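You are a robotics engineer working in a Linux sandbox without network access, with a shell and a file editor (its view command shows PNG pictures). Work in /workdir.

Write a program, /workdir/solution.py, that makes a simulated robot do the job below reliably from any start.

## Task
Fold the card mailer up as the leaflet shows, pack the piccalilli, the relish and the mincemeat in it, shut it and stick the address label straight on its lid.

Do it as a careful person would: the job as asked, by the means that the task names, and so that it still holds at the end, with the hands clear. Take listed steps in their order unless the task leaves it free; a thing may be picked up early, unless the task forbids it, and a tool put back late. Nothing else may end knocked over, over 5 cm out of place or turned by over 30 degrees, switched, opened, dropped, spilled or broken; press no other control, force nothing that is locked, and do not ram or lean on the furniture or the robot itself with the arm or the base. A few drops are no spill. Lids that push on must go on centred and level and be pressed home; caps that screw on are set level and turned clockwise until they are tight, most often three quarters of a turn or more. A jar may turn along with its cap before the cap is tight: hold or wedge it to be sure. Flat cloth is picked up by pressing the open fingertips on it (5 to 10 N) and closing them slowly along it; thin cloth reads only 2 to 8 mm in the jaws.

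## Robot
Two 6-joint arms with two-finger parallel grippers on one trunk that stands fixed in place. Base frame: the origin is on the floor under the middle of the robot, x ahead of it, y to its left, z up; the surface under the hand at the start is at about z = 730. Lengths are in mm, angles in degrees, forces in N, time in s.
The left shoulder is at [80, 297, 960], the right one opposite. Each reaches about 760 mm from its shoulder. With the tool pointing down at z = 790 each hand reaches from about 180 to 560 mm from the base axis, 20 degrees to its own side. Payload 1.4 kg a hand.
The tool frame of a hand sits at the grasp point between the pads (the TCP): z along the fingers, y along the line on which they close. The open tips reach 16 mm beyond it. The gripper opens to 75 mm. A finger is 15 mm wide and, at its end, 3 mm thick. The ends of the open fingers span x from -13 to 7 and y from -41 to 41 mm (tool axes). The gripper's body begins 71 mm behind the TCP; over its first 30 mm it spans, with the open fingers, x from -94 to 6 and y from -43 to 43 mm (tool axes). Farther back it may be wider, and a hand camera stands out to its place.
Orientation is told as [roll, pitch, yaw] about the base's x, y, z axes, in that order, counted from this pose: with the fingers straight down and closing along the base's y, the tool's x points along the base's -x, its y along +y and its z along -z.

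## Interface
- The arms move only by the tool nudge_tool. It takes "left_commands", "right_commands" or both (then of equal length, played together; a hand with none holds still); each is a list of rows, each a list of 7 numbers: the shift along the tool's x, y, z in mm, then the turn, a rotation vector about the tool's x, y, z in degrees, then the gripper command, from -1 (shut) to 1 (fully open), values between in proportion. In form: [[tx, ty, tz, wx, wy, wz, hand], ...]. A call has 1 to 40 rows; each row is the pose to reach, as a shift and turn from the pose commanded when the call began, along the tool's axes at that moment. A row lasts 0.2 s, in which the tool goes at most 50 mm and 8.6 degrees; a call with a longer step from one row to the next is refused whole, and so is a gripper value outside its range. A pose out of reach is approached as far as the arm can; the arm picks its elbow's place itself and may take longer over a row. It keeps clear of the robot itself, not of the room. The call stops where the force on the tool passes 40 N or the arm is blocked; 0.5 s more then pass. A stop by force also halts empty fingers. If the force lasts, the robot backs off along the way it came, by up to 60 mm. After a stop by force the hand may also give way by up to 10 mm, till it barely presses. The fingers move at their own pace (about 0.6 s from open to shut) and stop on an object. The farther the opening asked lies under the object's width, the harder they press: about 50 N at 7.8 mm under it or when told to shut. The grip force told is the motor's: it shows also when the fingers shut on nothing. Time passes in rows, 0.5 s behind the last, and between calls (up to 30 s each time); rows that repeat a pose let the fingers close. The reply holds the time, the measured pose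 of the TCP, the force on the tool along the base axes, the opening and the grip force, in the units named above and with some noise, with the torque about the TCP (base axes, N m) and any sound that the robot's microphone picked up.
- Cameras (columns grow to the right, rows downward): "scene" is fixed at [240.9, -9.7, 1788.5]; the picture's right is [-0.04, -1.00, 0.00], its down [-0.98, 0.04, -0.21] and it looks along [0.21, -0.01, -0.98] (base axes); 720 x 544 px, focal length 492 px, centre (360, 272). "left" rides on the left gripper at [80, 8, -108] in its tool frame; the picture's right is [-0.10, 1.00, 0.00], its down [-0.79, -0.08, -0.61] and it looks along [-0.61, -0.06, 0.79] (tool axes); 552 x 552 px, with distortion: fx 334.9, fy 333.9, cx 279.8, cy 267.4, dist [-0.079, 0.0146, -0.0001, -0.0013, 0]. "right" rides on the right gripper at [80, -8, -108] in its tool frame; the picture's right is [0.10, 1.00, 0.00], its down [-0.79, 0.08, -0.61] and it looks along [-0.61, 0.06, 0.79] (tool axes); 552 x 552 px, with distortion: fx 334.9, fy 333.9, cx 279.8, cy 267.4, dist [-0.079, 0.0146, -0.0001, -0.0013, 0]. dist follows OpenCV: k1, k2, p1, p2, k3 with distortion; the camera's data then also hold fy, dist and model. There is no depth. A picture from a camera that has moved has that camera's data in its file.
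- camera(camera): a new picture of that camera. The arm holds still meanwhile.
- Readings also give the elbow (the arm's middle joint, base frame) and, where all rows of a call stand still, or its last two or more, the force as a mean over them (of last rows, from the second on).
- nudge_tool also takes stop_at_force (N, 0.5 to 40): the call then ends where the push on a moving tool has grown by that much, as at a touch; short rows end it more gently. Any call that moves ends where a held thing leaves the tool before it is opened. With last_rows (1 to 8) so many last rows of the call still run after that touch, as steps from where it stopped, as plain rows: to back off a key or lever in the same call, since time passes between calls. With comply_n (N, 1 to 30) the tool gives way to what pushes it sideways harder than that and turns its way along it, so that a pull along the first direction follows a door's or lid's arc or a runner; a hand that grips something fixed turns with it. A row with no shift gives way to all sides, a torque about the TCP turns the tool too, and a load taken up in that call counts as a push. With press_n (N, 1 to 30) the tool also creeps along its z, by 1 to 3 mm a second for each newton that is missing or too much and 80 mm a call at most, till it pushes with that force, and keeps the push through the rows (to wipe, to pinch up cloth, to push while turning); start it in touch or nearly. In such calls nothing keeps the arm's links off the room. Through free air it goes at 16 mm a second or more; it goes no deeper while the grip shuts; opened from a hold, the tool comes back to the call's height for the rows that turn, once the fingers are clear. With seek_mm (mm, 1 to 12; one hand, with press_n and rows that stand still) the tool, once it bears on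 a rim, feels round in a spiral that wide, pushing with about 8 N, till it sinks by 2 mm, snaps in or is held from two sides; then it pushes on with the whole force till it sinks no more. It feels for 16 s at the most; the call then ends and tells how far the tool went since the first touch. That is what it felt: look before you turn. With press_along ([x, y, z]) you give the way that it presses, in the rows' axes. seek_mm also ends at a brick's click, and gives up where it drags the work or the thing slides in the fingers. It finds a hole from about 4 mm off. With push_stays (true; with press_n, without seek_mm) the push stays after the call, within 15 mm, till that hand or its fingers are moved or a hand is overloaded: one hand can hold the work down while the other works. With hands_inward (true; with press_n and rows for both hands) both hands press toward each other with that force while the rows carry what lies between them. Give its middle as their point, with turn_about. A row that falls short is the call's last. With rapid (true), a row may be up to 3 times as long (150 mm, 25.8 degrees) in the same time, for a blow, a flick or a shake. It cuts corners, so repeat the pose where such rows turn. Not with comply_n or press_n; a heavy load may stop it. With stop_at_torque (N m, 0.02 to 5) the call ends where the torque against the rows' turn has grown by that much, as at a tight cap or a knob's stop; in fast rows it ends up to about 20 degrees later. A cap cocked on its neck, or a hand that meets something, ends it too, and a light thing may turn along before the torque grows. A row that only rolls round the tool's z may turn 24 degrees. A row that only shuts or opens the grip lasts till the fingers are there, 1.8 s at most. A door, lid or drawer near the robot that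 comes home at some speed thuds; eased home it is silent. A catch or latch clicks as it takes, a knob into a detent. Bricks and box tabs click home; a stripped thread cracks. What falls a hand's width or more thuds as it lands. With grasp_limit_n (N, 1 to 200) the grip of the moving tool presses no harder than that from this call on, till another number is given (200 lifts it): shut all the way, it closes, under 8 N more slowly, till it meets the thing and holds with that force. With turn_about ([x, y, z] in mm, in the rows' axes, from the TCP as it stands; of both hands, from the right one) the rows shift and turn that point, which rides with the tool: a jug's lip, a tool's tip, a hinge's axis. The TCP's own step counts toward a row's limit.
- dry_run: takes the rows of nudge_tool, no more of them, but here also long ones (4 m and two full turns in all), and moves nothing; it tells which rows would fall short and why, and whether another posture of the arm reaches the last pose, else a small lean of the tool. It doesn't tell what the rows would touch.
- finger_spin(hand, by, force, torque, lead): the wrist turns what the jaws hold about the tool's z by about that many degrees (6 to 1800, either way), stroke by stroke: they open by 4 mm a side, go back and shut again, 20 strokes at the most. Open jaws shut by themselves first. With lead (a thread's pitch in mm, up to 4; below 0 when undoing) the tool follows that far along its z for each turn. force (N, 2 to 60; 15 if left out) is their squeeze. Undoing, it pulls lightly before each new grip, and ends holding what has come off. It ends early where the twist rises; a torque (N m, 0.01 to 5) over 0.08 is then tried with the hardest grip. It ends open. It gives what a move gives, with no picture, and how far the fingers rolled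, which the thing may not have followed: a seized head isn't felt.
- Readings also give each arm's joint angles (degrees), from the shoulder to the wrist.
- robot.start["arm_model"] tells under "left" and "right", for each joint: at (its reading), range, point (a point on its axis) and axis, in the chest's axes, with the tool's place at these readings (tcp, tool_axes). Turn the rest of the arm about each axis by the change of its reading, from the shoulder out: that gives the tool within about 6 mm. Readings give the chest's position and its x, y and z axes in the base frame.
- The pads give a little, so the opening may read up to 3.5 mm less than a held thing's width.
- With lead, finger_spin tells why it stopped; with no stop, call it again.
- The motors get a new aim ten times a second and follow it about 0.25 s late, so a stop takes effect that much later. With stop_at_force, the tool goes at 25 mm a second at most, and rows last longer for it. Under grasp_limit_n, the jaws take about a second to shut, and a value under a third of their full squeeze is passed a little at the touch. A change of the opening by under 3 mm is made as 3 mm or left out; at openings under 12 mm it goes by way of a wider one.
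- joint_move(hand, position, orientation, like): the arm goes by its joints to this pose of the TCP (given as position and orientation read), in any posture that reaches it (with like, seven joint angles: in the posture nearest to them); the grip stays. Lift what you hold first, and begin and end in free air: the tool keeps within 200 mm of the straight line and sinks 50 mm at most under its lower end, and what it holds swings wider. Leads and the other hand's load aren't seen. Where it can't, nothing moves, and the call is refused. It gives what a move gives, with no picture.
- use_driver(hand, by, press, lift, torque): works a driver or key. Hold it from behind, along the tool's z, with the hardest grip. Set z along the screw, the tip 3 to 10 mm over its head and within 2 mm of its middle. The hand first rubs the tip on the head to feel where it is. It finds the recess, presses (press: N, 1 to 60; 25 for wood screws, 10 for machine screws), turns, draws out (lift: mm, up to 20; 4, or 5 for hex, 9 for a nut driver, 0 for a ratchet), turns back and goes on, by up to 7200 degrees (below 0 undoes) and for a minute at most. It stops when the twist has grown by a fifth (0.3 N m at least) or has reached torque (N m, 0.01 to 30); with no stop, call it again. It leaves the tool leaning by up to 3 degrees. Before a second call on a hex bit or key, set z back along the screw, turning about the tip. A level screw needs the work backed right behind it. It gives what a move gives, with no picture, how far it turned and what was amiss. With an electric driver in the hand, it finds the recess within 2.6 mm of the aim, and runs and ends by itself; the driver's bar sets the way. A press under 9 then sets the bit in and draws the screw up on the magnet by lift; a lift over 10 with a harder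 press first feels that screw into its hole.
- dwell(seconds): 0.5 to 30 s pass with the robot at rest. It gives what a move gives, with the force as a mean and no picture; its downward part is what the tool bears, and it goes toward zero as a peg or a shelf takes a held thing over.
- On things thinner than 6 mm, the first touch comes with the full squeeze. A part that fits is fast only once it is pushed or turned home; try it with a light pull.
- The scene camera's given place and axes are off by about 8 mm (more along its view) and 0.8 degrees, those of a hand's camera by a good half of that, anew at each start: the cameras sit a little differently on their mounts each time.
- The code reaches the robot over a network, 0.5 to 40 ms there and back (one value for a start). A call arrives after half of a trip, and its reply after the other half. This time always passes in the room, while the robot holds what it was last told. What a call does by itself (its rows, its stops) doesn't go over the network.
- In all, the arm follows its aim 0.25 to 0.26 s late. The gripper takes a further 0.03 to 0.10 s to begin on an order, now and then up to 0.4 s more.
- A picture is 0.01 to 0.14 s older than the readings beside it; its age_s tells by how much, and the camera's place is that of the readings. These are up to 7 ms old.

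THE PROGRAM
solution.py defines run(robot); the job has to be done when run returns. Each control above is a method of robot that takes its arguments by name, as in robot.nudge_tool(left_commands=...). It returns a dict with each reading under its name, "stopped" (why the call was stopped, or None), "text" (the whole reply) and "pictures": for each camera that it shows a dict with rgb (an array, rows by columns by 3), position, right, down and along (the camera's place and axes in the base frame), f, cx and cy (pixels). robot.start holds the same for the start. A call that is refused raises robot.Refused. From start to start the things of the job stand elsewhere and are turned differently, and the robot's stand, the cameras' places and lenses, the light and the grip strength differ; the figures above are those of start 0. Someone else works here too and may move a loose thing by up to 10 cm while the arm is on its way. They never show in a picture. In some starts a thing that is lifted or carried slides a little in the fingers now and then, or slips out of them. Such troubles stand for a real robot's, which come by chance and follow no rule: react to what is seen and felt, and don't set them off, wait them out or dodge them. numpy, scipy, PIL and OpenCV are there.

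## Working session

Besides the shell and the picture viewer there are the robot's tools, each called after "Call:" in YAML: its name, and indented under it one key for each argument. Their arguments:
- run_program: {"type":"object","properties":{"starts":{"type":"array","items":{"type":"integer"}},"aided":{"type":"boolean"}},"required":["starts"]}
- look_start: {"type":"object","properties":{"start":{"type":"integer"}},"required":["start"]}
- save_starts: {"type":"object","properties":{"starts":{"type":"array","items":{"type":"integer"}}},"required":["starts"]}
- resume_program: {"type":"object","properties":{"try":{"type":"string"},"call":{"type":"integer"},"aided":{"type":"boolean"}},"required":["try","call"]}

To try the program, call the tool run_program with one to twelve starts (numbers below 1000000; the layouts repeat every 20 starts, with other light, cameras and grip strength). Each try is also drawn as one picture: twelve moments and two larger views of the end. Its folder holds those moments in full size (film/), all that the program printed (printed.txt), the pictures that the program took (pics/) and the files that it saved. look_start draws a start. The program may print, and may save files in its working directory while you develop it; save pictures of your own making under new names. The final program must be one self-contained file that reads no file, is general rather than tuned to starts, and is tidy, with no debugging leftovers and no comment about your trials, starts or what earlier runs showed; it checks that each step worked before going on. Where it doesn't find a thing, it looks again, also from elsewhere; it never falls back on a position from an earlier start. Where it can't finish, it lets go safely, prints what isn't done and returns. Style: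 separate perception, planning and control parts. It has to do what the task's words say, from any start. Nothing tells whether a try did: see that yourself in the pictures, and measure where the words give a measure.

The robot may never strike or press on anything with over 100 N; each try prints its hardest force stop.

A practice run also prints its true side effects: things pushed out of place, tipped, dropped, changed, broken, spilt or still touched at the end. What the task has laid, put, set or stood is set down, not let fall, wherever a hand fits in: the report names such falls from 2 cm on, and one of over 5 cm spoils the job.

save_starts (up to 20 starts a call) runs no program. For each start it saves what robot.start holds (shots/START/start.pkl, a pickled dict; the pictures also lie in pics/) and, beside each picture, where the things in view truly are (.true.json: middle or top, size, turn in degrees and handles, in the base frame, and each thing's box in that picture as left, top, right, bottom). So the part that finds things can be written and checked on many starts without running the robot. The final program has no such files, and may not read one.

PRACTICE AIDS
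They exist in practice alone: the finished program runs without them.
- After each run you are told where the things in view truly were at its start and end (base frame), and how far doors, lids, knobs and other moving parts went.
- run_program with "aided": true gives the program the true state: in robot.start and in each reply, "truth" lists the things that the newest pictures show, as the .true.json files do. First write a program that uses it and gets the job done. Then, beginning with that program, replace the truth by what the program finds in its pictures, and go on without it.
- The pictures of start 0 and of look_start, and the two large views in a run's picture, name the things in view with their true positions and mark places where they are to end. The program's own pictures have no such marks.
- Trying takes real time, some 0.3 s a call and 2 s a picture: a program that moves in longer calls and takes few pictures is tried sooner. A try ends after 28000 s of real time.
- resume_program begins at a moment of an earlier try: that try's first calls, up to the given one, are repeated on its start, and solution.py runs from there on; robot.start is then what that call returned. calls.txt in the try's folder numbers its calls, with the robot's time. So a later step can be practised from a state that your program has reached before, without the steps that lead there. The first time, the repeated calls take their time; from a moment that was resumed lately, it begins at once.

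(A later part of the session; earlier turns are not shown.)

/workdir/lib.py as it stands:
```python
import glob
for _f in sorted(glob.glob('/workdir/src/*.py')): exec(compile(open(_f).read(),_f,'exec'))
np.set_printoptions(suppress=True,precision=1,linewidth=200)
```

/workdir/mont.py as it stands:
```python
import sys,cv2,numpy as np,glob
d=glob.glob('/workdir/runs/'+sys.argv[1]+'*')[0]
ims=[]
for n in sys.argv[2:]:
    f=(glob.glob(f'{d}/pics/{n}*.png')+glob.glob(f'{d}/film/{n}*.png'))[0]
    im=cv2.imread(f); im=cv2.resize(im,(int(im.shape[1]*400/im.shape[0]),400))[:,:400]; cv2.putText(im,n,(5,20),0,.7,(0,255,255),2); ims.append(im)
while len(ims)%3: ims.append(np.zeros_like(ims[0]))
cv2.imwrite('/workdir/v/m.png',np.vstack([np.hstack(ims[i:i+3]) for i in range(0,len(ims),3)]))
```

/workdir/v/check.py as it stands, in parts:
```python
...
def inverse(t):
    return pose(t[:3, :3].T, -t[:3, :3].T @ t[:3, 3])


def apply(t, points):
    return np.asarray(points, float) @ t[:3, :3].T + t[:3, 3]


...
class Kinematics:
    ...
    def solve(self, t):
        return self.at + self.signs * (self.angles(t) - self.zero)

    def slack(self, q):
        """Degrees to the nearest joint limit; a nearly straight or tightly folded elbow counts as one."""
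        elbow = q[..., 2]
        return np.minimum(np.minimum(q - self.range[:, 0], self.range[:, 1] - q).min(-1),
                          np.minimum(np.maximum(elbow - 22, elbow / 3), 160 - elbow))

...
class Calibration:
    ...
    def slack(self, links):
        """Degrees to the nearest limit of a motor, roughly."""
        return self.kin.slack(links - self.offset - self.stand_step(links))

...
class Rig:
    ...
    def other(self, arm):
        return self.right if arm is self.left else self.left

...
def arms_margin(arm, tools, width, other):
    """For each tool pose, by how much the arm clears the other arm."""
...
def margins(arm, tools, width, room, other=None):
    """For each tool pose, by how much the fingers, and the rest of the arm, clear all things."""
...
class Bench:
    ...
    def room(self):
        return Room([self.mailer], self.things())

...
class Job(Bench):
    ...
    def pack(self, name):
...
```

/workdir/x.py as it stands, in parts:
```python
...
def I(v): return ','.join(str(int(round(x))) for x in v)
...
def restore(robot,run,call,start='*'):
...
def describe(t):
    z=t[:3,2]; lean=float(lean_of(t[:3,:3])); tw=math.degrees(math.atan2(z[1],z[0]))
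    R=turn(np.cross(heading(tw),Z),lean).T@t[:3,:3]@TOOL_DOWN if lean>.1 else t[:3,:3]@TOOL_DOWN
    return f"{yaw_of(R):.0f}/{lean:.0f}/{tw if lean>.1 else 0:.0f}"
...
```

```bash
cd /workdir; sed -n 1,330p src/d_plan.py
```

```text
# ======================================================================
# Planning
# ======================================================================

PLATFORM = Block(np.eye(4), (-200, 162), (-425, 425), (796, 856))
WRIST = vec(-44, 0, -150)
FINGER_SECTIONS = np.array([(16, -8, 7, 3.2), (4, -11, 7, 4), (-8, -16, 7, 6.5), (-20, -22, 7, 10), (-32, -32, 6, 14),
                            (-44, -48, 5, 19), (-56, -72, 4, 25), (-70, -86, 2, 28)], float)


BODY = np.array([[(-94, -43, -101), (6, 43, -71)], [(-74, -30, -196), (-14, 30, -101)],
                 [(64, -22, -126), (94, 22, -96)], [(0, -9, -122), (70, 9, -108)]], np.float32)


def hand_blocks(tool, width):
    blocks = [Block(tool, (-94, 6), (-43, 43), (-101, -71)), Block(tool, (-74, -14), (-30, 30), (-196, -101)),
              Block(tool, (64, 94), (-22, 22), (-126, -96)), Block(tool, (0, 70), (-9, 9), (-122, -108))]
    for side in (-1, 1):
        for (z0, *_), (z1, x0, x1, thick) in zip(FINGER_SECTIONS[[0, 2, 4]], FINGER_SECTIONS[[1, 3, 6]]):
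            blocks.append(Block(tool, (x0, x1), (side * width / 2, side * (width / 2 + thick)), (z0, z1 - 12)))
    return blocks


def finger_points(width):
    return np.array([(x, side * (width / 2 + y), z) for z, x0, x1, thick in FINGER_SECTIONS
                     for x in (x0, x1) for y in (0, thick) for side in (-1, 1)])


BODY_POINTS = np.vstack([block.edges(24) for block in hand_blocks(np.eye(4), 0)[:4]])


@lru_cache(None)
def hand_points(width):
    return np.vstack([finger_points(width), BODY_POINTS])


def platform_gap(tool, width=75.0):
    """How far the hand stays from the platform that carries the arms."""
    points = apply(tool, hand_points(width))
    gaps = PLATFORM.distance(points)
    return np.where(gaps > 0, gaps, points[:, 0] - PLATFORM.frame[0, 3] - PLATFORM.half[0]).min()


def off_platform(tool, width, gap):
    return shifted(tool, max(gap - platform_gap(tool, width), 0) * X)


def box_distance(points, low, high):
    total = 0
    for p, a, b in zip(points, low, high):
        total = total + np.square(np.maximum(np.maximum(a - p, p - b), 0))
    return np.sqrt(total)


def room_wanted(z):
    """The clearance that a part of the hand should keep: none at the fingertips."""
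    return np.clip(0.14 * (6 - z), 0, 12)


def hand_gaps(tools, width, cloud):
    """For each tool pose, by how much the fingers, and the hand's body, clear these points."""
    turns, places = tools[:, :3, :3].astype(np.float32), tools[:, :3, 3].astype(np.float32)
    near = cloud[np.linalg.norm(cloud - places.mean(0), axis=1) < 235 + np.ptp(places, axis=0).max()]
    if not len(near):
        return np.full((2, len(tools)), 99.0)
    x, y, z = np.moveaxis((near.astype(np.float32) - places[:, None]) @ turns, -1, 0)
    y = np.abs(y)
    depth, low_x, _, thick = FINGER_SECTIONS[::-1].T
    outside = np.stack([np.maximum(np.interp(z, depth, low_x) - x, x - 7) * 0.9,
                        np.maximum(width / 2 - y, y - width / 2 - np.interp(z, depth, thick)),
                        np.maximum(z - 16, -71 - z)])
    gap = np.linalg.norm(np.maximum(outside, 0), axis=0) + np.minimum(outside.max(0), 0)
    return (gap - room_wanted(z)).min(1), np.min([box_distance((x, y, z), *ends).min(1) for ends in BODY], 0)


def ball_gaps(balls, points, radii=0.0):
    """For each set of an arm's balls, by how much it clears these points or balls."""
    squares = (np.sum(balls ** 2, -1)[..., None] + np.sum(points ** 2, -1)[..., None, :]
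               - 2 * balls @ np.swapaxes(points, -1, -2))
    apart = np.sqrt(np.abs(squares))
    return (apart - Kinematics.RADII[:, None] - radii).min((1, 2))


def spread(tools, width):
    return hand_points(width) @ tools[:, :3, :3].transpose(0, 2, 1) + tools[:, None, :3, 3]


def arms_margin(arm, tools, width, other):
    """For each tool pose, by how much the arm clears the other arm."""
    balls, points, found = arm.kin.forearm(tools), spread(tools, width), []
    for theirs, hand in zip(other.arm.kin.forearm(other.tools), spread(other.tools, other.width)):
        tips, body = hand_gaps(tools, width, hand)
        found += [tips - 6, body - 15, ball_gaps(balls, hand) - 21, ball_gaps(theirs[None], points) - 21,
                  ball_gaps(balls, theirs, Kinematics.RADII) - 22]
    return np.min(found, 0)


class Room:
    """What a hand has to keep clear of: the mailer in one or more shapes, and points on other things."""

    def __init__(self, mailers, things, without=()):
        cloud = np.vstack([mailer.cloud(without) for mailer in mailers] + [things])
        self.cloud = cloud[np.unique(np.round(cloud / 6), axis=0, return_index=True)[1]]
        self.sheets = list({(name, frame.round(1).tobytes()): (PANELS[name], inverse(frame))
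                            for mailer in mailers for name, frame in mailer.frames.items() if name not in without}.values())

    def pierced(self, tools, width):
        """For each tool pose, whether a finger's shank goes through the card."""
        lines = np.array([[(x0, side * (width / 2 + 2), 6), (x1, side * (width / 2 + 6), -70)]
                          for side in (-1, 1) for x0, x1 in ((4, 2), (-7, -50))])
        found = np.zeros((len(tools), len(lines)), bool)
        for panel, back in self.sheets:
            local = back @ tools
            a, b = np.einsum("nij,lkj->knli", local[:, :3, :3], lines) + local[:, None, :3, 3] + Z * THICK / 2
            through = a[..., 2] * b[..., 2] < 0
            a, b = a[through], b[through]
            found[through] |= panel.covers(a + (b - a) * a[:, 2:] / (a - b)[:, 2:])
        return found.any(1)


def margins(arm, tools, width, room, other=None):
    """For each tool pose, by how much the fingers, and the rest of the arm, clear all things."""
    depths, points, balls = hand_points(width)[:, 2], spread(tools, width), arm.kin.forearm(tools)
    above = points[..., 2] - BOARD_Z - room_wanted(depths)
    fingers, body = hand_gaps(tools, width, room.cloud)
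    fingers = np.minimum(fingers, above[:, depths > -60].min(1)) - 8 * room.pierced(tools, width)
    rest = [body - 12, above[:, depths <= -60].min(1), PLATFORM.distance(points).min(1) - 8,
            (PLATFORM.distance(balls) - Kinematics.RADII).min(1) - 14, ball_gaps(balls, room.cloud[::5]) - 16]
    if other is not None:
        rest.append(arms_margin(arm, tools, width, other))
    return np.array([fingers, np.min(rest, 0)])


def nearness(margin):
    return np.where(margin < -8, np.inf, 0.1 * np.maximum(10 - margin, 0) ** 2)


def strain(arm, tools, width, room, push=0 * Z, care=0.0):
    """What speaks against each tool pose: nearness to things and to the joints' limits."""
    slack = arm.cal.slack(arm.kin.solve(tools))
    cost = np.where(slack < 1.5, np.inf, 0.05 * np.maximum(20 - slack, 0) ** 2 + 15 * np.maximum(4 - slack, 0))
    able = np.flatnonzero(np.isfinite(cost))
    for part in np.array_split(able, len(able) // 100 + 1) if len(able) else ():
        fingers, rest = margins(arm, tools[part], width, room)
        rest = np.minimum(rest, PLATFORM.distance(spread(arm.straining(tools[part], push)[1], width)).min(1) - 12)
        cost[part] += 1.5 * np.maximum(care - fingers, 0) ** 2 + nearness(rest)
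    return cost


def drawn_back(tool, by):
    return tool @ pose(None, -by * Z)


def postures(spins, leans, headings):
    """All these ways of holding the hand."""
    return np.array([tool_axes(spin, lean, toward) for spin in spins for lean in leans
                     for toward in (headings if lean else headings[:1])])


def lean_of(turns):
    return np.degrees(np.arccos(np.clip(-turns[..., 2, 2], -1, 1)))


def fingertip(width, finger, depth=0.0):
    """The middle of one finger (1 or -1), or of both together (0), so far back from its end, in the tool's frame."""
    return vec(0, finger * (width / 2 + 1.6), 16 - depth)


Stance = namedtuple("Stance", "arm tools width")
Touch = namedtuple("Touch", "point into mailer push width finger depth liking", defaults=(0 * Z, 0.0, 0, 0.0, None))


def tip_first(finger, into, beyond=0 * Z, most=0.0):
    """A liking for postures in which a finger meets a face with its end: its shank leans away from the face, or out
    beyond its edge."""
    def cost(turns):
        dx, dy, dz = (into @ turns).T
        back = np.maximum(finger * dy, 0) if finger else np.abs(dy)
        bulge = 0.39 * np.maximum(-dx, 0) + 0.23 * back - dz + 0.3 * np.minimum(turns[:, :, 2] @ beyond, 0)
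        return np.where(bulge <= most, 50 * np.maximum(bulge + 0.15 - most, 0) ** 2, np.inf)
    return cost


def touching(turns, touch):
    """The tool poses, with these axes, in which the finger bears on a point, pushing along a direction."""
    into = np.asarray(touch.into, float)
    reach = np.abs(into @ turns) @ vec(7.5, 1.6 if touch.finger else 3.2 + touch.width / 2, 0)
    tools = np.tile(np.eye(4), (len(turns), 1, 1))
    tools[:, :3, :3] = turns
    tools[:, :3, 3] = touch.point - reach[:, None] * into - turns @ fingertip(touch.width, touch.finger, touch.depth)
    return tools


class Stroke:
    """The ways in which a hand can go through a row of touches, turning by so much at most from one to the next."""

    def __init__(self, arm, touches, turns, things, upright=0.002, turning=35):
        self.arm, self.touches, self.turning = arm, touches, turning
        self.options = []
        for touch in touches:
            cost = upright * lean_of(turns) ** 2 + (touch.liking(turns) if touch.liking else 0)
            tools, cost = touching(turns, touch)[np.isfinite(cost)], cost[np.isfinite(cost)]
            room = Room([touch.mailer], things)
            cost = cost + strain(arm, tools, touch.width, room, touch.push)
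            if touch is touches[0]:
                cost = cost + 0.3 * strain(arm, drawn_back(tools, 40), touch.width, room)
            best = np.argsort(cost)[:min(160, np.isfinite(cost).sum())]
            if not len(best):
                raise Trouble(f"the {arm.hand} hand has no room at {np.round(touch.point)}")
            self.options.append((tools[best], cost[best]))

    def best(self, other=None):
        """The best tool pose for each touch, beside the other arm, and their cost."""
        total, came_from, before = None, [], None
        for touch, (tools, cost) in zip(self.touches, self.options):
            if other is not None:
                cost = cost + nearness(np.minimum(*(arms_margin(self.arm, poses, touch.width, other)
                                                    for poses in self.arm.straining(tools, touch.push))))
            if before is not None:
                trace = np.einsum("aij,bij->ab", before[:, :3, :3], tools[:, :3, :3])
                between = np.degrees(np.arccos(np.clip((trace - 1) / 2, -1, 1)))
                ways = total[:, None] + np.where(between <= self.turning, 0.004 * between ** 2, np.inf)
                came_from.append(ways.argmin(0))
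                cost = cost + ways.min(0)
            total, before = cost, tools
        chosen = [int(total.argmin())]
        for step in came_from[::-1]:
            chosen.append(step[chosen[-1]])
        return [tools[i] for (tools, _), i in zip(self.options, chosen[::-1])], total.min() / math.sqrt(len(chosen))


Holds = namedtuple("Holds", "tools prices force width")


def pressing(mailer, name, xs, ys, force):
    """Ways of holding a panel down with the fingertips, at a price that grows away from the mailer's middle."""
    spots = [(x, y) for x in xs for y in ys]
    tools = np.concatenate([touching(HOLDING, Touch(mailer.point(name, x, y, 0), -Z, None)) for x, y in spots])
    prices = np.repeat([0.003 * (x * x + (abs(y) - min(np.abs(ys))) ** 2) for x, y in spots], len(HOLDING))
    return Holds(tools, prices + 0.012 * lean_of(tools[:, :3, :3]) ** 2, force, 0.0)


def by_walls(mailer, side, walls, force):
    """Ways of gripping upright walls from above: the front wall toward a side, or that side's wall."""
    s = SIDES[side]
    spots = {"front": [(X, -51.5, s * y) for y in (24, 36, 48, 60)], "side": [(Y, x, s * 87.3) for x in (-28, -16, -4)]}
    tools = np.concatenate([touching(gripping(mailer.direction("base", normal), -Z, range(-48, 49, 8)),
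                                     Touch(mailer.point("base", x, y, 19), 0 * Z, None))
                            for wall in walls for normal, x, y in spots[wall]])
    return Holds(tools, 0.004 * lean_of(tools[:, :3, :3]) ** 2, force, 16.0 if "side" in walls else 8.0)


def holding_poses(arm, holds, room, count=14):
    """Good and unlike poses among the holds, with their costs."""
    tools = holds.tools
    cost = holds.prices + strain(arm, shifted(tools, 3 * Z), holds.width, room, -holds.force * Z)
    wrists, found = tools[:, :3, :3] @ WRIST + tools[:, :3, 3], []
    while len(found) < count and cost.min() < 150:
        best = (cost - 0.03 * len(found) * arm.side * wrists[:, 1]).argmin()
        found.append((tools[best], cost[best]))
        cost[(np.linalg.norm(wrists - wrists[best], axis=1) < 30) & (tools[:, :3, 0] @ tools[best, :3, 0] > 0.6)] = np.inf
    return found


def plan_route(arm, goal, width, room, other, load=0.0):
    """Poses that lead through free air to the goal: the shortest way through a web of poses around its two ends."""
    start, pace = arm.wanted, vec(2, 2, 1.5, 1, 1, 0.7)
    ends = np.array([start, goal])

    def gaps(path):
        fingers, rest = margins(arm, path, width, room, other)
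        if load:
            places = path[:, :3, 3]
            nearest = np.minimum(np.linalg.norm(places[:, None] - room.cloud, axis=2).min(1), places[:, 2] - BOARD_Z + 8)
            fingers = np.minimum(fingers, nearest - load)
        return np.array([fingers, rest])

    at_ends = gaps(ends)
    rng = np.random.default_rng(0)
    web = [start, goal, park_pose(arm)]
    web += [shifted(end @ pose(None, -back * Z), up * Z) for end in ends for back in (0, 25, 60) for up in (1, 30, 80)]
    for _ in range(260):
        aside = vec(rng.uniform(-110, 40), arm.side * rng.uniform(-30, 170), rng.uniform(0, 220)) * rng.uniform(0.1, 1)
        between = blend(start, goal, np.clip(rng.uniform(-0.6, 1.6), 0, 1))
        web.append(shifted(between @ twist(np.r_[0, 0, -rng.uniform(0, 50), rng.normal(0, 8, 3)]), aside))
    angles = arm.kin.solve(np.array(web))
    angles = np.vstack([angles[:2], angles[2:][arm.cal.slack(angles[2:]) > 3]])

    def sampled(a, b, step):
        return arm.kin.forward(np.linspace(a, b, int(np.abs((b - a) * pace).max() / step) + 2)[1:])

    def clear(path, wanted):
        far = np.linalg.norm(path[:, None, :3, 3] - ends[:, :3, 3], axis=2)
        least = np.minimum((at_ends[:, None] - 2 + 0.01 * wanted[0] * far).min(2), wanted[:, None])
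        return np.all(gaps(path) >= least, 0)

    for wanted in (vec(14, 6), vec(6, 0), vec(2, -5)):
        nodes = angles[clear(arm.kin.forward(angles), wanted)]
        lengths = np.linalg.norm((nodes[:, None] - nodes) * pace, axis=2) + 3
        checked = np.zeros(lengths.shape, bool)
        for tried in range(260):
            totals, before = dijkstra(lengths ** (1 + tried / 150), indices=1, return_predecessors=True)
            if not np.isfinite(totals[0]):
                break
            path, i = [], 0
            while i != 1:
                j = before[i]
                if not (checked[i, j] or all(clear(sampled(nodes[i], nodes[j], step), wanted).all() for step in (14, 2))):
                    lengths[i, j] = lengths[j, i] = 0
                    break
                checked[i, j] = True
                path, i = path + list(sampled(nodes[i], nodes[j], 5)), j
            else:
                return path
    raise Trouble(f"the {arm.hand} hand finds no free way to {np.round(goal[:3, 3])}")


def bearing(arm, point):
    return math.degrees(math.atan2(point[1] - arm.kin.base[1], point[0] - arm.kin.base[0]))


def park_pose(arm):
    return pose(tool_axes(arm.side * 45, 10, arm.side * 45), (270, arm.side * 510, 950))


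def viewpoint(aim, distance, toward, slope):
    """The tool pose from which the hand's camera looks along a heading, and so steeply down, at a point."""
    axes = tool_axes(toward, 71 - slope, toward)
```

```bash
cd /workdir; sed -n '/STEP pack the mincemeat #464/,/STEP lean/p' runs/109_start330/log.txt | cut -c1-300; cat lg.sh st.sh; ls runs/109_start330/pics | grep png | awk -F_ '$1>=494 && $1<=530'
```

```text
STEP pack the mincemeat #464 t=1046 real=1314 cpu=73
 JAR #466 minc 624,186,739  fit 1 err -1,0,0 
   plan l 21 |-10/25/-10 -90/25/-90
 JAR #471 minc 624,186,738  fit 1 err -1,0,-1 
  gripped t=1064 l 252,189,24 m -2,2,1 F 1,-1,-2 w41 
   call 483 nudge_tool stopped in row 4 (left hand): the force on the tool passed its limit at 45 N (the readings are from after the stop); the commanded pose is now the measured one
   call 487 nudge_tool stopped in row 4 (left hand): the force on the tool passed its limit at 47 N (the readings are from after the stop); the commanded pose is now the measured one
   call 491 nudge_tool stopped in row 5 (left hand): the force on the tool passed its limit at 106 N (the readings are from after the stop); the commanded pose is now the measured one
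  set t=1087 l -23,66,89 m 0,0,0 F 0,0,0 w41 M351,-80,740 y-58 bw=91 fw=90 llw=18 lid=6
 JAR #495 minc 366,46,742  fit 77 err 18,-73,1 tilt 90
 JAR #495 reli in -3,-40  fit inf err -3,54,0 
 JAR #495 picc in 14,3  fit inf err 35,54,0 
 SEE #498 M354,-90,740 y-58 t0 bw=91 fw=90 llw=18 lwt=90 lid=4 rin=94 row=90 rwt=85 | err 0,1,0 row~54 rwt~12 rin~12
STEP lean the lid back #498 t=1093 real=1385 cpu=76
# usage: lg.sh run start [from-pattern] [to-pattern]
f=/workdir/runs/$(printf %03d $1)_start$2/log.txt
if [ -z "$3" ]; then grep -E "^STEP|^ SEE|PRINT|CRASH|HALT|^END|^ JAR|^ LABEL|NOTE|call " $f | sed -E 's/ real=.*//; s/^ SEE (#[0-9]+) .*\| err/ \1 e/; s/STEP //; s/ the / /g; s/nudge_tool //; s/; commanded pose.*//' | awk '/^ #/{printf "%s",$0;next}{printf "\n%s",$0}END{print ""}' | cut -c1-150
else sed -n "/$3/,/${4:-^END}/p" $f | grep -v "^   s " | cut -c1-140; fi
# usage: st.sh run start from [to]
sh /workdir/lg.sh $1 $2 "$3" "$4" | sed -E 's/ real=.*//; s/; the commanded.*//; s/nudge_tool//; s/ t=[0-9]+//; s/ M[-0-9,]+//' | cut -c1-110
494_left.png
514_left.png
517_left.png
518_right.png
520_left.png
525_left.png
```

```bash
cd /workdir; cat > t.py <<'E'
from x import *
job=restore(None,109,464,330)
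real=lib.plan_route
def pr(arm,goal,width,room,other,load=0.):
    p=real(arm,goal,width,room,other,load)
    if load:
        P=np.array(p); f,r=margins(arm,P,width,room); o=arms_margin(arm,P,width,other)
        for t,a,b,c in zip(P,f,r,o): print(I(apply(inverse(job.mailer.place),t[:3,3])),describe(t),'q',I(arm.kin.solve(t)),'slack',round(float(arm.cal.slack(arm.kin.solve(t)))),round(a),round(b),round(c),round(np.linalg.norm(t[:3,3]-room.cloud,axis=1).min()))
        print('other',I(other.tools[0][:3,3]),describe(other.tools[0]))
    return p
lib.plan_route=pr
job.pack('mincemeat')
E
OMP_NUM_THREADS=1 python t.py; python mont.py 109_start330 494 514 517 518
```

```text
   plan l 21 |-10/25/-10 -90/25/-90
250,187,50 -10/25/-10 q 12,66,47,42,91,2 slack 24 36 60 236 143
246,187,58 -10/25/-10 q 12,64,49,42,91,2 slack 26 44 60 235 148
243,188,66 -10/25/-10 q 12,62,51,42,91,2 slack 27 51 60 234 153
238,189,77 -10/25/-10 q 12,60,53,43,91,2 slack 29 62 60 233 160
233,189,87 -10/25/-10 q 12,58,54,43,91,2 slack 31 73 61 232 167
228,190,97 -10/25/-10 q 12,55,56,44,91,2 slack 33 83 63 232 164
206,182,100 -17/22/-12 q 13,53,58,47,91,-3 slack 35 74 67 223 140
183,175,103 -24/18/-13 q 15,51,61,50,91,-9 slack 37 61 63 212 116
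161,169,106 -31/15/-15 q 17,49,63,53,91,-14 slack 34 48 50 200 94
156,160,114 -33/15/-21 q 18,47,66,52,89,-15 slack 35 42 44 195 84
150,151,121 -36/16/-27 q 19,45,68,51,88,-17 slack 36 36 37 188 74
143,143,128 -39/18/-32 q 20,43,70,50,86,-18 slack 37 32 33 181 65
141,148,140 -42/18/-32 q 19,41,71,51,86,-22 slack 36 40 42 184 67
139,153,152 -44/18/-32 q 19,39,72,51,86,-25 slack 35 44 52 188 71
136,158,164 -47/19/-32 q 19,36,73,52,86,-28 slack 35 48 63 189 77
133,163,176 -50/19/-32 q 18,34,74,53,86,-31 slack 34 55 74 185 85
130,168,187 -53/20/-32 q 18,32,75,54,85,-34 slack 33 64 85 180 93
118,156,183 -53/21/-44 q 18,31,77,53,81,-33 slack 34 50 84 170 79
105,144,181 -53/22/-56 q 19,30,79,53,77,-32 slack 34 42 84 161 66
92,132,179 -53/24/-66 q 19,29,81,52,73,-31 slack 35 35 86 153 58
79,121,179 -52/27/-74 q 19,28,83,52,68,-30 slack 35 36 85 147 53
65,110,179 -52/30/-80 q 20,27,85,51,64,-29 slack 35 32 84 145 52
52,104,168 -58/29/-84 q 22,27,88,51,65,-33 slack 36 23 70 128 50
39,98,158 -64/28/-88 q 24,26,91,50,65,-37 slack 37 23 55 120 53
26,93,148 -70/27/-93 q 26,26,93,50,66,-42 slack 37 32 44 115 61
13,88,138 -76/26/-97 q 28,26,96,49,66,-46 slack 38 41 41 109 70
9,78,133 -80/25/-96 q 30,25,98,46,67,-48 slack 41 42 42 104 70
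6,67,127 -83/25/-94 q 32,25,100,43,68,-49 slack 44 43 45 92 71
2,57,122 -87/25/-92 q 34,25,101,40,69,-50 slack 47 45 47 81 73
-3,46,117 -90/25/-90 q 36,24,103,37,70,-51 slack 50 47 49 72 76
other 349,-123,990 68/25/68
```

View /workdir/v/m.png

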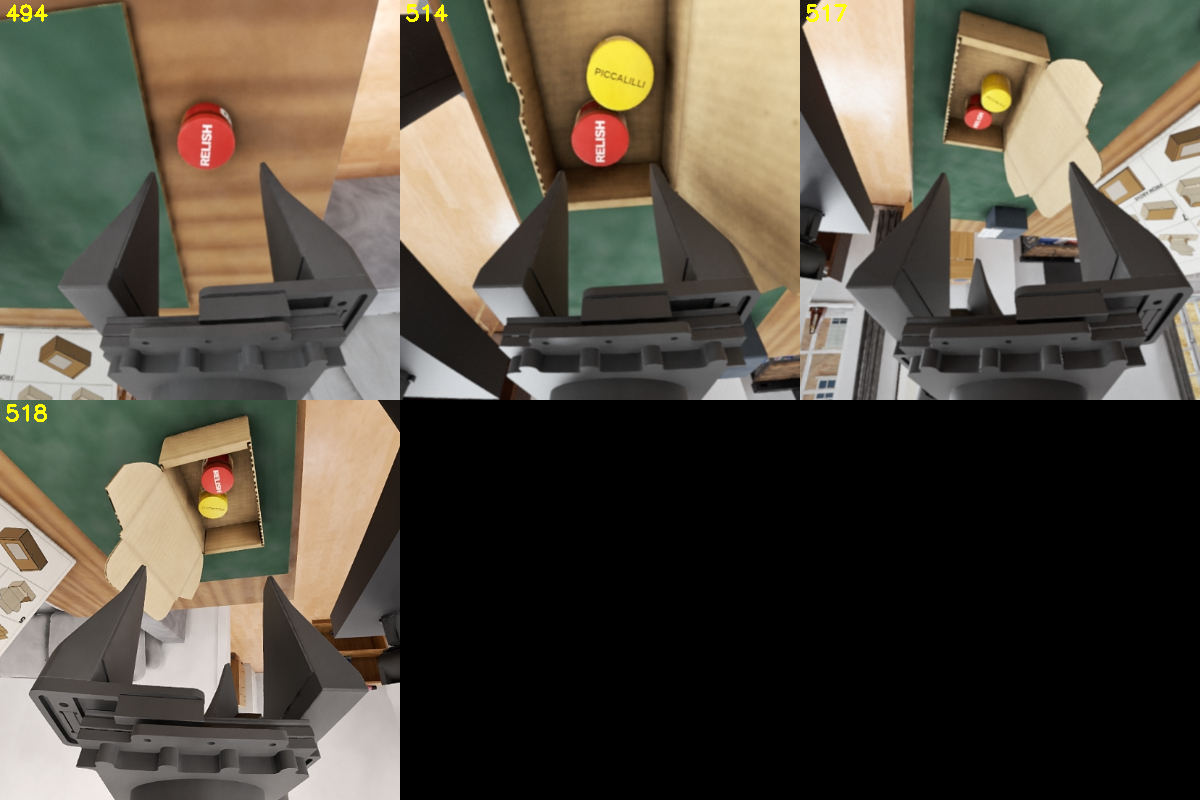

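```bash
cd /workdir; for f in runs/09[2-9]_*/log.txt runs/10[0-9]_*/log.txt; do awk -v f=$f '/^STEP/{s=$0; sub(/ #.*/,"",s)} /stopped in/{m=$0; sub(/.*stopped in /,"",m); sub(/\(the readings.*/,"",m); sub(/the force on the tool passed its limit/,"F",m); print substr(f,6,12),substr(s,6),"|",substr(p,1,22),"|",substr(m,1,70)} {if($0!~/call/)p=$0}' $f; done | head -50; sh lg.sh 109 336 | cut -c1-130 | sed -n '8,40p'
```

```text
094_start304 raise the front edge |   pinched t=264 r -37, | row 16 (right hand): F at 40 N 
094_start310 fold the right wall |   squeeze t=664 r -15, | row 15 (right hand): the held thing left the tool; the commanded pose 
094_start310 fold the right wall |    roll t=856 r -13,-9 | row 3 (right hand): the held thing left the tool; the commanded pose i
094_start310 shut the lid |    s t=1260 r -44,-21, | row 3 (right hand): F at 42 N 
094_start312 fold the right wall |    roll t=934 r -15,-1 | row 3 (right hand): the held thing left the tool; the commanded pose i
094_start312 fold the right wall |    roll t=1132 r -14,- | row 3 (right hand): the held thing left the tool; the commanded pose i
094_start312 fold the left wall |    roll t=1209 l -16,9 | row 3 (left hand): the held thing left the tool; the commanded pose is
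094_start312 fold the right wall |    roll t=1290 r -12,- | row 3 (right hand): the held thing left the tool; the commanded pose i
094_start312 fold the right wall |    roll t=1290 r -12,- | row 2 (right hand): the held thing left the tool; the commanded pose i
094_start312 fold the right wall |   squeeze t=1302 r -17 | row 1 (right hand): the held thing left the tool; the commanded pose i
094_start312 fold the left wall |    roll t=1378 l -13,9 | row 3 (left hand): the held thing left the tool; the commanded pose is
094_start313 fold the right wall |    roll t=628 r -18,-8 | row 3 (right hand): the held thing left the tool; the commanded pose i
094_start313 shut the lid |    down t=1537 r -1,-1 | row 4 (right hand): the held thing left the tool; the commanded pose i
097_start307 fold the right ears |    s t=437 r 53,-123,3 | row 3 (right hand): F at 50 N 
097_start307 fold the right ears |    s t=437 r 53,-123,3 | row 4 (right hand): F at 48 N 
102_start305 pack the relish |   gripped t=887 l -99, | row 9 (left hand): the held thing left the tool; the commanded pose is
102_start307 fold the right wall |    roll t=656 r -20,-8 | row 4 (right hand): the held thing left the tool; the commanded pose i
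102_start307 pack the piccalilli |   set t=868 l 20,-1,43 | row 1 (left hand): F at 40 N 
102_start311 fold the right wall |    roll t=652 r -22,-8 | row 3 (right hand): the held thing left the tool; the commanded pose i
102_start311 pack the mincemeat |   gripped t=953 l 263, | row 8 (left hand): the held thing left the tool; the commanded pose is
102_start312 fold the left wall |    roll t=822 l -26,90 | row 4 (left hand): the held thing left the tool; the commanded pose is
102_start315 fold the right wall |    roll t=672 r -20,-8 | row 3 (right hand): the held thing left the tool; the commanded pose i
102_start318 fold the right wall |    roll t=702 r -23,-8 | row 4 (right hand): the held thing left the tool; the commanded pose i
102_start318 shut the lid |    s t=1200 r -46,-23, | row 3 (right hand): F at 43 N 
102_start319 fold the right wall |   squeeze t=852 r -22, | row 3 (right hand): the held thing left the tool; the commanded pose i
102_start319 fold the left wall |    roll t=954 l -23,86 | row 4 (left hand): the held thing left the tool; the commanded pose is
103_start315 shut the lid |    s t=1204 r -49,-20, | row 1 (right hand): the held thing left the tool; the commanded pose i
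105_start315 shut the lid |    s t=1196 r -49,-14, | row 5 (right hand): the held thing left the tool; the commanded pose i
107_start305 shut the lid |    s t=1256 r -47,-20, | row 5 (right hand): the held thing left the tool; the commanded pose i
108_start321  | at 581 408,-460,814 -9 | row 1 (right hand): F at 40 N 
109_start316 shut the lid |    s t=1212 r -46,-20, | row 4 (right hand): the held thing left the tool; the commanded pose i
109_start321 shut the lid |    s t=1266 r -47,-18, | row 6 (right hand): the held thing left the tool; the commanded pose i
109_start322 fold the right wall |   squeeze t=685 r -18, | row 7 (right hand): the held thing left the tool; the commanded pose i
109_start322 shut the lid |    s t=1266 r -46,-21, | row 5 (right hand): the held thing left the tool; the commanded pose i
109_start323 fold the right wall |    roll t=681 r -18,-9 | row 3 (right hand): the held thing left the tool; the commanded pose i
109_start324 shut the lid |    s t=1190 r -46,-21, | row 4 (right hand): the held thing left the tool; the commanded pose i
109_start328 shut the lid |    s t=1190 r -44,-22, | row 7 (right hand): the held thing left the tool; the commanded pose i
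109_start329 fold the right wall |    roll t=681 r -23,-9 | row 4 (right hand): the held thing left the tool; the commanded pose i
109_start329 shut the lid |    s t=1205 r -46,-17, | row 5 (right hand): the held thing left the tool; the commanded pose i
109_start330 pack the piccalilli |   gripped t=914 l 144, | row 13 (left hand): the held thing left the tool; the commanded pose i
109_start330 pack the mincemeat |   gripped t=1064 l 252 | row 4 (left hand): F at 45 N 
109_start330 pack the mincemeat |   gripped t=1064 l 252 | row 4 (left hand): F at 47 N 
109_start330 pack the mincemeat |   gripped t=1064 l 252 | row 5 (left hand): F at 106 N 
109_start330 pack the mincemeat |   gripped t=1326 l -11 | row 5 (left hand): the held thing left the tool; the commanded pose is
109_start333 fold the right wall |    roll t=648 r -23,-9 | row 4 (right hand): the held thing left the tool; the commanded pose i
109_start333 shut the lid |    s t=1171 r -41,-22, | row 7 (right hand): the held thing left the tool; the commanded pose i
109_start334 pack the relish |   set t=949 l -5,-47,8 | row 1 (left hand): F at 55 N 
109_start334 shut the lid |    s t=1350 r -46,-18, | row 6 (right hand): the held thing left the tool; the commanded pose i
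109_start336 fold the right wall |    roll t=749 r -25,-8 | row 2 (right hand): the held thing left the tool; the commanded pose i
109_start336 fold the right wall |   squeeze t=757 r -24, | row 6 (right hand): the held thing left the tool; the commanded pose i
 JAR #73 minc 513,281,739  fit 1 err -2,0,0 
move relish aside #73 t=173
 JAR #75 reli 210,184,739  fit 0 err 1,-1,0 
 JAR #78 reli 253,214,739  fit 0 err 0,-1,0 
PRINT Could not move relish aside: relish is no longer where it was. #85 e -1,0,-1 
move relish aside #85 t=193
 JAR #87 reli 255,214,739  fit 0 err 2,0,0 
 JAR #90 reli 254,214,739  fit 0 err 1,0,0 
 JAR #100 reli 343,324,739  fit 0 err 0,0,0 
push blank #100 t=219 #108 e 0,0,0 
raise front edge #108 t=239 #121 e -1,0,0 
raise lid #121 t=266 #135 e -1,1,0 
fold front wall #135 t=309 #155 e 1,0,-1 
draw blank #155 t=359 #169 e 1,1,0 
fold back wall #169 t=392 #200 e -1,1,-1 
lean back wall #200 t=468 #217 e 0,1,-1 
fold right ears #217 t=504
   call 231 left forearm leant on something, up to 6 N
   call 232 left forearm leant on something, up to 5 N
   call 233 left forearm leant on something, up to 4 N
   call 235 left forearm leant on something, up to 5 N #240 e 0,0,-1 rlw~66
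fold right ears #240 t=572 #255 e 0,1,-1 
fold left ears #255 t=612 #278 e 0,0,-1 
right back wall #278 t=672 #293 e 0,0,0 
fold right wall #293 t=715
   call 300 right hand out of reach, approached as far as arm can: row 20 (row 20: arm would meet robot's body; short by 2.0 mm an
   call 311 right hand out of reach, approached as far as arm can: row 1 (row 1: arm would meet robot's body; short by 12.0 mm and
   call 313 right hand out of reach, approached as far as arm can: row 1 (row 1: arm would meet robot's body; short by 6.0 mm and 
   call 314 joint_move stopped (right hand): held thing left tool
   call 317 right hand out of reach, approached as far as arm can: row 1 (row 1: arm would meet robot's body; short by 7.0 mm and 
   call 319 right hand out of reach, approached as far as arm can: row 1 (row 1: arm would meet robot's body; short by 4.0 mm and 
   call 321 right hand out of reach, approached as far as arm can: row 5 (row 5: arm would meet robot's body; short by 15.0 mm and
   call 324 right hand out of reach, approached as far as arm can: row 2 (row 2: arm would meet robot's body; short by 18.0 mm and
```

```bash
cd /workdir; sed -n '/STEP right the back wall/,/STEP put the tray/p' runs/109_start336/log.txt | grep -v "^   s " | sed -E 's/ real=.*//; s/ t=[0-9]+//' | cut -c1-190 | head -64
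```

```text
STEP right the back wall #278
   plan l 13 |-120/20/-30 |-40/32/120 -20/32/120
  hold l -23,22,3 m -1,2,2 F 1,0,-14 w0 bw=69 fw=61
  set r 54,-54,83 m 5,1,0 F -2,0,0 w0 lid=4
 SEE #293 M357,18,740 y-92 t0 bw=87 fw=65 lbe=91 lfe=77 llw=-2 rbe=87 rfe=87 rlw=71 | err 0,0,0 
STEP fold the right wall #293
   plan l 418 |-90/32/-90 |-10/55/65 0/35/0 |-60/12/20
  took l -50,45,22 m 1,-3,3 F 0,0,-1 w2 M358,18,741 y-92 bw=85 fw=90
  carry l -49,47,22 m 2,-1,3 F 0,-1,-2 w2 M358,-2,741 y-90 bw=84 fw=89
  carry l -53,53,17 m -1,4,-3 F -1,0,2 w2 M354,5,759 y-89 t9 fw=85 low=5 lid=-4
   call 300 nudge_tool right hand out of reach, approached as far as the arm can: row 20 (row 20: the arm would meet the robot's body; short by 2.0 mm and 3.0 degrees)
  carry l -51,52,23 m 0,4,4 F 1,-3,-10 w2 M354,3,740 t0 fw=91 rin=8 row=34 rwt=9
   roll r -24,-135,9 m -2,-6,-8 F 0,1,1 w28 rin=3 row=51 rwt=4
   roll r -25,-142,21 m -3,-6,-9 F 0,1,2 w54 rfe=88 row=74 rwt=2
   roll r -23,-137,31 m -1,-5,-7 F 0,1,1 w72 bw=83 rbe=89 rfe=89 rin=2 rlw=76 row=86 rwt=4
   roll r -19,-116,33 m 3,-4,0 F 0,4,-3 w72 rbe=90 rfe=90 rin=9 rlw=125 row=90 rwt=12
   roll r -20,-98,23 m 2,-2,0 F 0,2,-3 w72 bw=73 rbe=93 rin=13 rwt=38
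   roll r -28,-90,13 m -6,1,-1 F 1,1,-6 w62 bw=74 rbe=99 rin=29 rwt=66
   roll r -24,-88,10 m -2,2,0 F 1,0,-4 w53 rbe=97 rin=62 rwt=61
   call 311 nudge_tool right hand out of reach, approached as far as the arm can: row 1 (row 1: the arm would meet the robot's body; short by 12.0 mm and 5.0 degrees)
   roll r -25,-87,10 m 0,0,0 F 0,0,0 w40 rbe=89 rfe=89 rin=81 row=88 rwt=58
   call 313 nudge_tool right hand out of reach, approached as far as the arm can: row 1 (row 1: the arm would meet the robot's body; short by 6.0 mm and 5.0 degrees) | stopped in row 2 (righ
   call 314 joint_move stopped (right hand): the held thing left the tool; the commanded pose is now the measured one
   call 317 nudge_tool right hand out of reach, approached as far as the arm can: row 1 (row 1: the arm would meet the robot's body; short by 7.0 mm and 2.0 degrees)
   roll r -25,-88,11 m 0,0,0 F 0,0,0 w25 M354,2,740 y-90 bw=75 fw=90 rin=112 row=89 rwt=45
   call 319 nudge_tool right hand out of reach, approached as far as the arm can: row 1 (row 1: the arm would meet the robot's body; short by 4.0 mm and 4.0 degrees)
  squeeze r -24,-76,15 m 0,0,0 F 0,0,0 w19 M354,2,741 t1 bw=76 rfe=90 rin=116 row=90 rwt=49
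   call 321 nudge_tool right hand out of reach, approached as far as the arm can: row 5 (row 5: the arm would meet the robot's body; short by 15.0 mm and 2.0 degrees) | stopped in row 6 (rig
   call 324 nudge_tool right hand out of reach, approached as far as the arm can: row 2 (row 2: the arm would meet the robot's body; short by 18.0 mm and 2.0 degrees)
  rub r -27,-82,17 m 0,0,0 F 0,0,0 w9 M353,0,743 y-91 t3 bw=80 fw=89 rbe=90 rin=123 rwt=56
   call 325 nudge_tool right hand out of reach, approached as far as the arm can: row 1 (row 1: the arm would meet the robot's body; short by 17.0 mm and 3.0 degrees)
  squeeze r -27,-82,17 m 0,0,0 F 0,0,0 w8 
   call 327 nudge_tool right hand out of reach, approached as far as the arm can: row 1 (row 1: the arm would meet the robot's body; short by 12.0 mm and 3.0 degrees)
  rub r -20,-81,18 m 0,0,0 F 0,0,0 w12 M355,-1,741 y-90 t0 bw=78 rwt=51
   call 328 nudge_tool right hand out of reach, approached as far as the arm can: row 1 (row 1: the arm would meet the robot's body; short by 21.0 mm and 1.0 degrees)
  squeeze r -20,-82,18 m 0,0,0 F 0,0,0 w8 row=91 rwt=56
   call 330 nudge_tool right hand out of reach, approached as far as the arm can: row 4 (row 4: the arm would meet the robot's body; short by 5.0 mm and 1.0 degrees)
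  rub r -16,-82,19 m 0,0,0 F 0,0,0 w13 M356,0,741 bw=79 fw=90 rin=120 row=90 rwt=53
  released r -24,-77,70 m 3,4,-2 F -2,-1,3 w30 M356,0,740 y-89 rbe=87 rfe=88 rin=74 rlw=72 row=53 rwt=32
  pressed r -12,-81,56 m -1,0,0 F 0,0,-12 w4 bw=78 rbe=90 rin=84 rlw=68 row=48 rwt=36
 SEE #343 M356,0,740 y-90 t0 bw=78 fw=81 lfe=77 rbe=87 rfe=88 rin=73 rlw=68 row=49 rwt=32 | err 0,1,0 rwt~55 rin~59
STEP right the back wall #343
   plan l 12 |-90/20/0 |-80/45/120 -80/32/120
  hold l -8,20,2 m 0,0,1 F 0,0,-13 w0 y-90 fw=81 rbe=87
  set r 49,-54,84 m 4,1,2 F -2,0,-1 w0 bw=93 fw=82 rbe=88
 SEE #358 M354,1,740 y-89 t0 bw=88 fw=76 lfe=77 rbe=87 rfe=88 rin=81 rlw=63 row=50 rwt=36 | err 0,-1,0 rwt~54 rin~60
STEP fold the left wall #358
   plan r 52 |90/40/90 |2/52/-84 0/25/0 |40/12/-20
  took r -50,-22,20 m 1,2,1 F 0,-1,1 w2 M356,1,741 y-89 bw=85 fw=89 rbe=87 rin=80 row=50 rwt=36
  carry r -52,-22,19 m -1,2,0 F 0,-1,2 w2 M354,-22,741 bw=82 fw=90 rin=78 rwt=35
  carry r -53,-24,19 m -2,0,0 F 0,-1,2 w2 M354,-25,753 y-90 t8 rwt=34
  carry r -51,-25,19 m 1,-1,0 F 0,1,-7 w2 M356,-27,741 y-91 t0 bw=81 lfe=84 lin=8 low=34 lwt=9 rin=77
   roll l -25,138,8 m -4,5,-9 F 0,0,2 w28 M356,-27,740 lfe=86 lin=3 low=52 lwt=3
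   roll l -24,146,21 m -3,8,-9 F 0,-2,1 w54 lfe=88 low=74 lwt=2
   roll l -18,138,33 m 3,4,-5 F 0,-1,1 w72 lfe=89 low=87 lwt=4
   roll l -20,116,33 m 1,1,0 F 0,-3,-2 w72 lfe=90 lin=12 low=90 lwt=15
   roll l -22,103,24 m -1,3,1 F 1,-4,-4 w72 lfe=91 lin=14 lwt=37
   roll l -25,95,13 m -4,1,-1 F 1,-2,-6 w62 bw=82 lbe=90 lin=15 lwt=76
   roll l -22,92,13 m -1,0,3 F 1,-2,-8 w53 lin=33 lwt=81 row=49
   roll l -20,91,7 m 1,-1,0 F 0,0,-3 w40 M357,-27,740 bw=83 lin=61 rin=78
   roll l -21,91,4 m 0,-1,-1 F 0,0,-2 w26 lbe=89 lin=79 low=88 lwt=82
  squeeze l -21,84,5 m 0,1,-1 F 0,0,2 w8 M357,-26,743 y-90 t2 bw=85 lbe=90 lfe=90 lin=110 low=90 lwt=70
  rub l -21,86,8 m 0,3,2 F 0,-1,-6 w9 M355,-24,740 t0 bw=82 lin=107 lwt=73 rin=77
  squeeze l -21,87,7 m 0,1,1 F 0,0,-1 w8 lin=108 lwt=72
```

```bash
cd /workdir; sed -n '/STEP lean the back wall/,/STEP fold the left ears/p' runs/109_start336/log.txt | sed -E 's/ real=.*//; s/ t=[0-9]+//' | cut -c1-170 | head -50; for s in 316 321 322 323 324 328 329 330 333 334 340; do grep -A1 "STEP fold the right ears" runs/109_start$s/log.txt | grep plan; done; sh st.sh 109 334 'pack the picc' 'fold the left wing' | cut -c1-150
```

```text
STEP lean the back wall #200
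   plan l 1 |60/0/0 |140/22/0 140/0/0
  hold l -1,163,2 m -1,3,0 F 0,0,-15 w0 bw=88 fw=75 lbe=-16 lid=2
   s r 35,-43,131 m 1,2,4 F 1,0,-1 w0 
   s r 49,-47,131 m 3,-2,2 F 1,0,0 w0 bw=87
   s r 67,-41,131 m 7,4,1 F 0,0,-1 w0 bw=78
   s r 72,-45,127 m 0,0,0 F 0,0,-1 w0 bw=75
   s r 81,-44,123 m -4,1,0 F 0,0,-2 w0 bw=73
   s r 93,-45,116 m -3,0,-1 F 1,0,-2 w0 M356,-3,741 bw=68 rbe=-16
  set r 94,-45,116 m -2,0,-1 F 2,0,-1 w0 rbe=-15
 SEE #217 M356,-3,741 y-90 t0 bw=68 fw=75 lbe=-16 rbe=-15 | err 0,1,-1 
STEP fold the right ears #217
   plan l 40 |60/20/-60 |-60/12/20 -20/12/60 |-100/45/120 -60/22/60
  hold l -24,54,4 m -4,4,1 F 0,-2,-18 w0 M356,-3,740 bw=69
   s r -33,-82,19 m -1,-6,-4 F -1,2,1 w44 fw=72 rfe=116
   s r -41,-62,24 m -2,4,2 F -1,0,0 w44 fw=68 rfe=156
  set r -39,-64,22 m 0,2,1 F -1,0,0 w44 lbe=-15 rfe=153
  off r -20,-94,67 m 6,3,-4 F 0,0,2 w44 rfe=88
   call 231 nudge_tool the left forearm leant on something, up to 6 N
   s r 39,-111,10 m 4,-39,-13 F 0,8,-3 w44 M361,0,741 y-87 bw=95 low=2 lid=3 rbe=52 rlw=36 row=-2
   call 232 nudge_tool the left forearm leant on something, up to 5 N
   s r 38,-67,15 m -6,-4,-4 F 1,9,-2 w44 M361,0,740 bw=93 lid=4 rbe=135 rfe=91 rlw=112
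   call 233 nudge_tool the left forearm leant on something, up to 4 N
  set r 39,-61,17 m -6,2,-2 F 2,9,-3 w44 M362,0,740 bw=94 rbe=143 rfe=99 rlw=126
   call 235 nudge_tool the left forearm leant on something, up to 5 N
  off r 26,-92,71 m 3,3,-1 F 0,-1,1 w44 bw=93 rbe=131 rfe=88 rlw=73
 SEE #240 M357,14,740 y-94 t0 bw=80 fw=67 lbe=-15 rbe=81 rfe=88 rlw=71 | err 0,0,-1 rlw~66
STEP fold the right ears #240
   plan l 20 |60/20/-60 |-20/22/60 20/45/20
  hold l -22,5,3 m -1,5,1 F 0,-2,-18 w0 M357,14,740 y-94 bw=80 fw=67 rbe=81
   s r 31,-83,16 m -4,-11,-6 F 2,2,-2 w44 bw=87 rbe=117 rlw=93
   s r 48,-56,23 m 5,6,4 F 1,2,-1 w44 M362,17,740 y-90 bw=68 rbe=149 rlw=72
  set r 47,-54,23 m 3,8,4 F 1,2,-1 w44 rbe=148 rlw=71
  off r 16,-98,68 m 6,2,3 F 0,0,0 w44 rbe=87
 SEE #255 M362,17,740 y-90 t0 bw=68 fw=67 lbe=-15 rbe=87 rfe=88 rlw=71 | err 0,1,-1 
STEP fold the left ears #255
   plan l 40 |60/20/-60 |-60/12/0 -20/12/60 |-100/45/120 -60/22/60
   plan l 36 |60/20/-60 |-60/22/80 -20/22/80 |-100/45/120 -80/22/80
   plan l 40 |60/20/-60 |-60/32/80 -80/32/100 |-100/45/120 -80/22/100
   plan l 44 |60/20/-60 |-60/22/80 -20/22/80 |-0/22/140 -80/22/100
   plan l 38 |-120/20/-90 |-60/12/20 -60/22/60 |-100/45/120 -80/22/100
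   plan l 37 |60/20/-30 |-60/32/80 -60/32/100 |-100/45/120 -60/32/80
   plan l 38 |60/20/-60 |-60/12/40 -20/22/80 |-100/45/120 -60/32/80
   plan l 40 |60/20/-60 |-60/12/20 -20/12/60 |-100/45/120 -60/22/60
   plan l 35 |-0/20/-30 |-60/12/40 -60/22/80 |-100/45/120 -60/32/80
   plan l 35 |60/20/-60 |-60/22/80 -80/22/120 |-100/45/120 -80/22/80
   plan l 39 |-0/20/-30 |-60/12/40 -60/22/80 |-20/22/140 -80/32/80
STEP pack the piccalilli #360
 JAR #362 picc 488,217,739  fit 1 err -2,-1,0 
   plan l 4 |0/30/0 -0/30/-0
 JAR #368 picc 486,218,739  fit 1 err -3,0,0 
  gripped l 116,219,24 m 2,-1,0 F 0,0,-1 w41 y-90 lbe=89 lfe=89
  set l 17,5,28 m -1,5,2 F 0,-1,-3 w41 rbe=89 rin=89
 JAR #387 picc in 16,5  fit 0 err 0,-1,0 
 SEE #391 y-90 t0 fw=89 low=90 lwt=91 lid=-22 rfe=89 rin=89 row=89 rwt=90 tf=-2 | err -2,-1,0 
STEP pack the relish #391
 JAR #393 reli 436,343,736  fit 2 err -4,2,0 tilt 18
   plan l 3 |0/5/0 -90/5/-90
   plan l 0 |0/0/0 90/0/0
 JAR #398 reli 435,342,736  fit 2 err -5,1,0 tilt 18
  gripped l 63,344,22 m 0,0,2 F 0,0,-1 w47 lid=-22 rfe=89 row=89 rwt=90
  set l 116,266,28 m -3,-3,2 F 0,0,-4 w42 
 JAR #408 reli 487,263,739  fit 0 err -2,-1,0 
STEP pack the relish #408
 JAR #410 reli 487,265,739  fit 0 err -3,0,0 
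   plan l 3 |0/5/0 -90/5/-90
 JAR #414 reli 487,264,739  fit 0 err -2,0,0 
  gripped l 116,268,23 m 1,1,-1 F 0,0,-1 w41 
  set l -5,-47,82 m -2,-1,56 F 4,-2,-23 w41 y-104 bw=90 fw=90 lbe=90 lfe=90 llw=-2 lid=-26
   call 430  stopped in row 1 (left hand): the force on the tool passed its limit at 55 N (the readings are fr
 JAR #433 reli 372,-30,743  fit 12 err -1,5,2 tilt 90
 JAR #433 picc 338,-133,738  fit 4 err 2,2,-4 
 SEE #438 y-104 t0 bw=89 lbe=89 lin=87 llw=-4 low=90 lwt=92 lid=-23 rwt=90 | err -1,-2,0 
STEP put the tray in place #438
   plan r 0 |90/0/0
  took r -52,-24,18 m 0,0,-1 F 0,0,1 w2 y-105 bw=89 lfe=89 lin=87 lwt=92 rin=90 row=90
  carry r -51,-29,20 m 0,-5,1 F 0,1,0 w2 y-91 t1
  carry r -51,-28,20 m 0,-4,1 F 0,1,-1 w2 
 SEE #452 y-91 t0 fw=90 llw=-4 low=90 lwt=92 lid=-23 rfe=89 rin=90 row=90 rwt=90 | err -2,1,1 
 JAR #452 reli 372,-30,743  fit 10 err -30,-140,2 tilt 90
STEP pack the relish #452
 JAR #455 reli 392,122,739  fit 0 err -11,13,-2 tilt 90
   plan l 126 |-60/40/-60 -20/40/-20
   plan l 2 |90/20/-90 90/20/-90
 JAR #458 reli 392,122,739  fit 29 err -11,13,-2 tilt 90
  gripped l 25,124,25 m 3,-1,1 F 0,0,1 w41 y-90 t0 lbe=89 llw=-4 lid=-23
  set l 118,210,25 m -3,3,1 F 1,-1,-4 w41 
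 JAR #468 reli 489,193,741  fit 31 err -3,-1,0 tilt 90
STEP pack the relish #468
 JAR #470 reli 489,195,739  fit 2 err -4,1,-2 tilt 90
   plan l 3 |0/5/0 -90/5/-90
 JAR #473 reli 488,194,740  fit 8 err -4,0,-1 tilt 90
  gripped l 118,197,21 m -1,0,-3 F 0,0,0 w38 
  set l -5,-44,24 m -2,1,0 F 1,0,-4 w38 
 JAR #491 reli in -5,-44  fit 10 err 0,1,-2 tilt 90
 JAR #491 picc in 19,5  fit 1 err -1,-1,0 
 SEE #495 y-90 t0 fw=90 llw=-4 low=90 lwt=92 lid=-23 rfe=89 rin=90 row=90 rwt=90 | err -3,-1,0 
STEP pack the mincemeat #495
 JAR #497 minc 597,227,739  fit 1 err -3,2,0 
   plan l 16 |0/20/0 -90/20/-90
   plan l 2 |0/20/0 0/20/0
 JAR #500 minc 598,225,738  fit 2 err -2,0,-1 
  gripped l 231,233,24 m 3,3,0 F 0,-1,-1 w41 
  set l 137,270,25 m -7,0,1 F 1,0,-4 w41 
 JAR #510 minc 505,267,739  fit 0 err -3,0,0 
STEP pack the mincemeat #510
 JAR #512 minc 504,266,739  fit 0 err -3,0,0 
   plan l 5 |0/10/0 -90/10/-90
 JAR #517 minc 503,267,739  fit 0 err -4,0,0 
  gripped l 138,271,24 m 3,0,0 F 0,0,-1 w41 
  set l -3,46,38 m 0,3,11 F 1,-2,-9 w41 
 JAR #534 minc in -4,47  fit 7 err -2,-4,0 
 JAR #534 reli in -5,-42  fit 3 err -1,2,-2 tilt 90
 JAR #534 picc in 19,3  fit 1 err -2,1,0 
 SEE #537 y-90 t0 fw=90 llw=-4 low=90 lwt=92 lid=-23 rfe=89 rin=90 row=90 rwt=90 | err -2,-1,0 
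STEP fold the left wing #537
```

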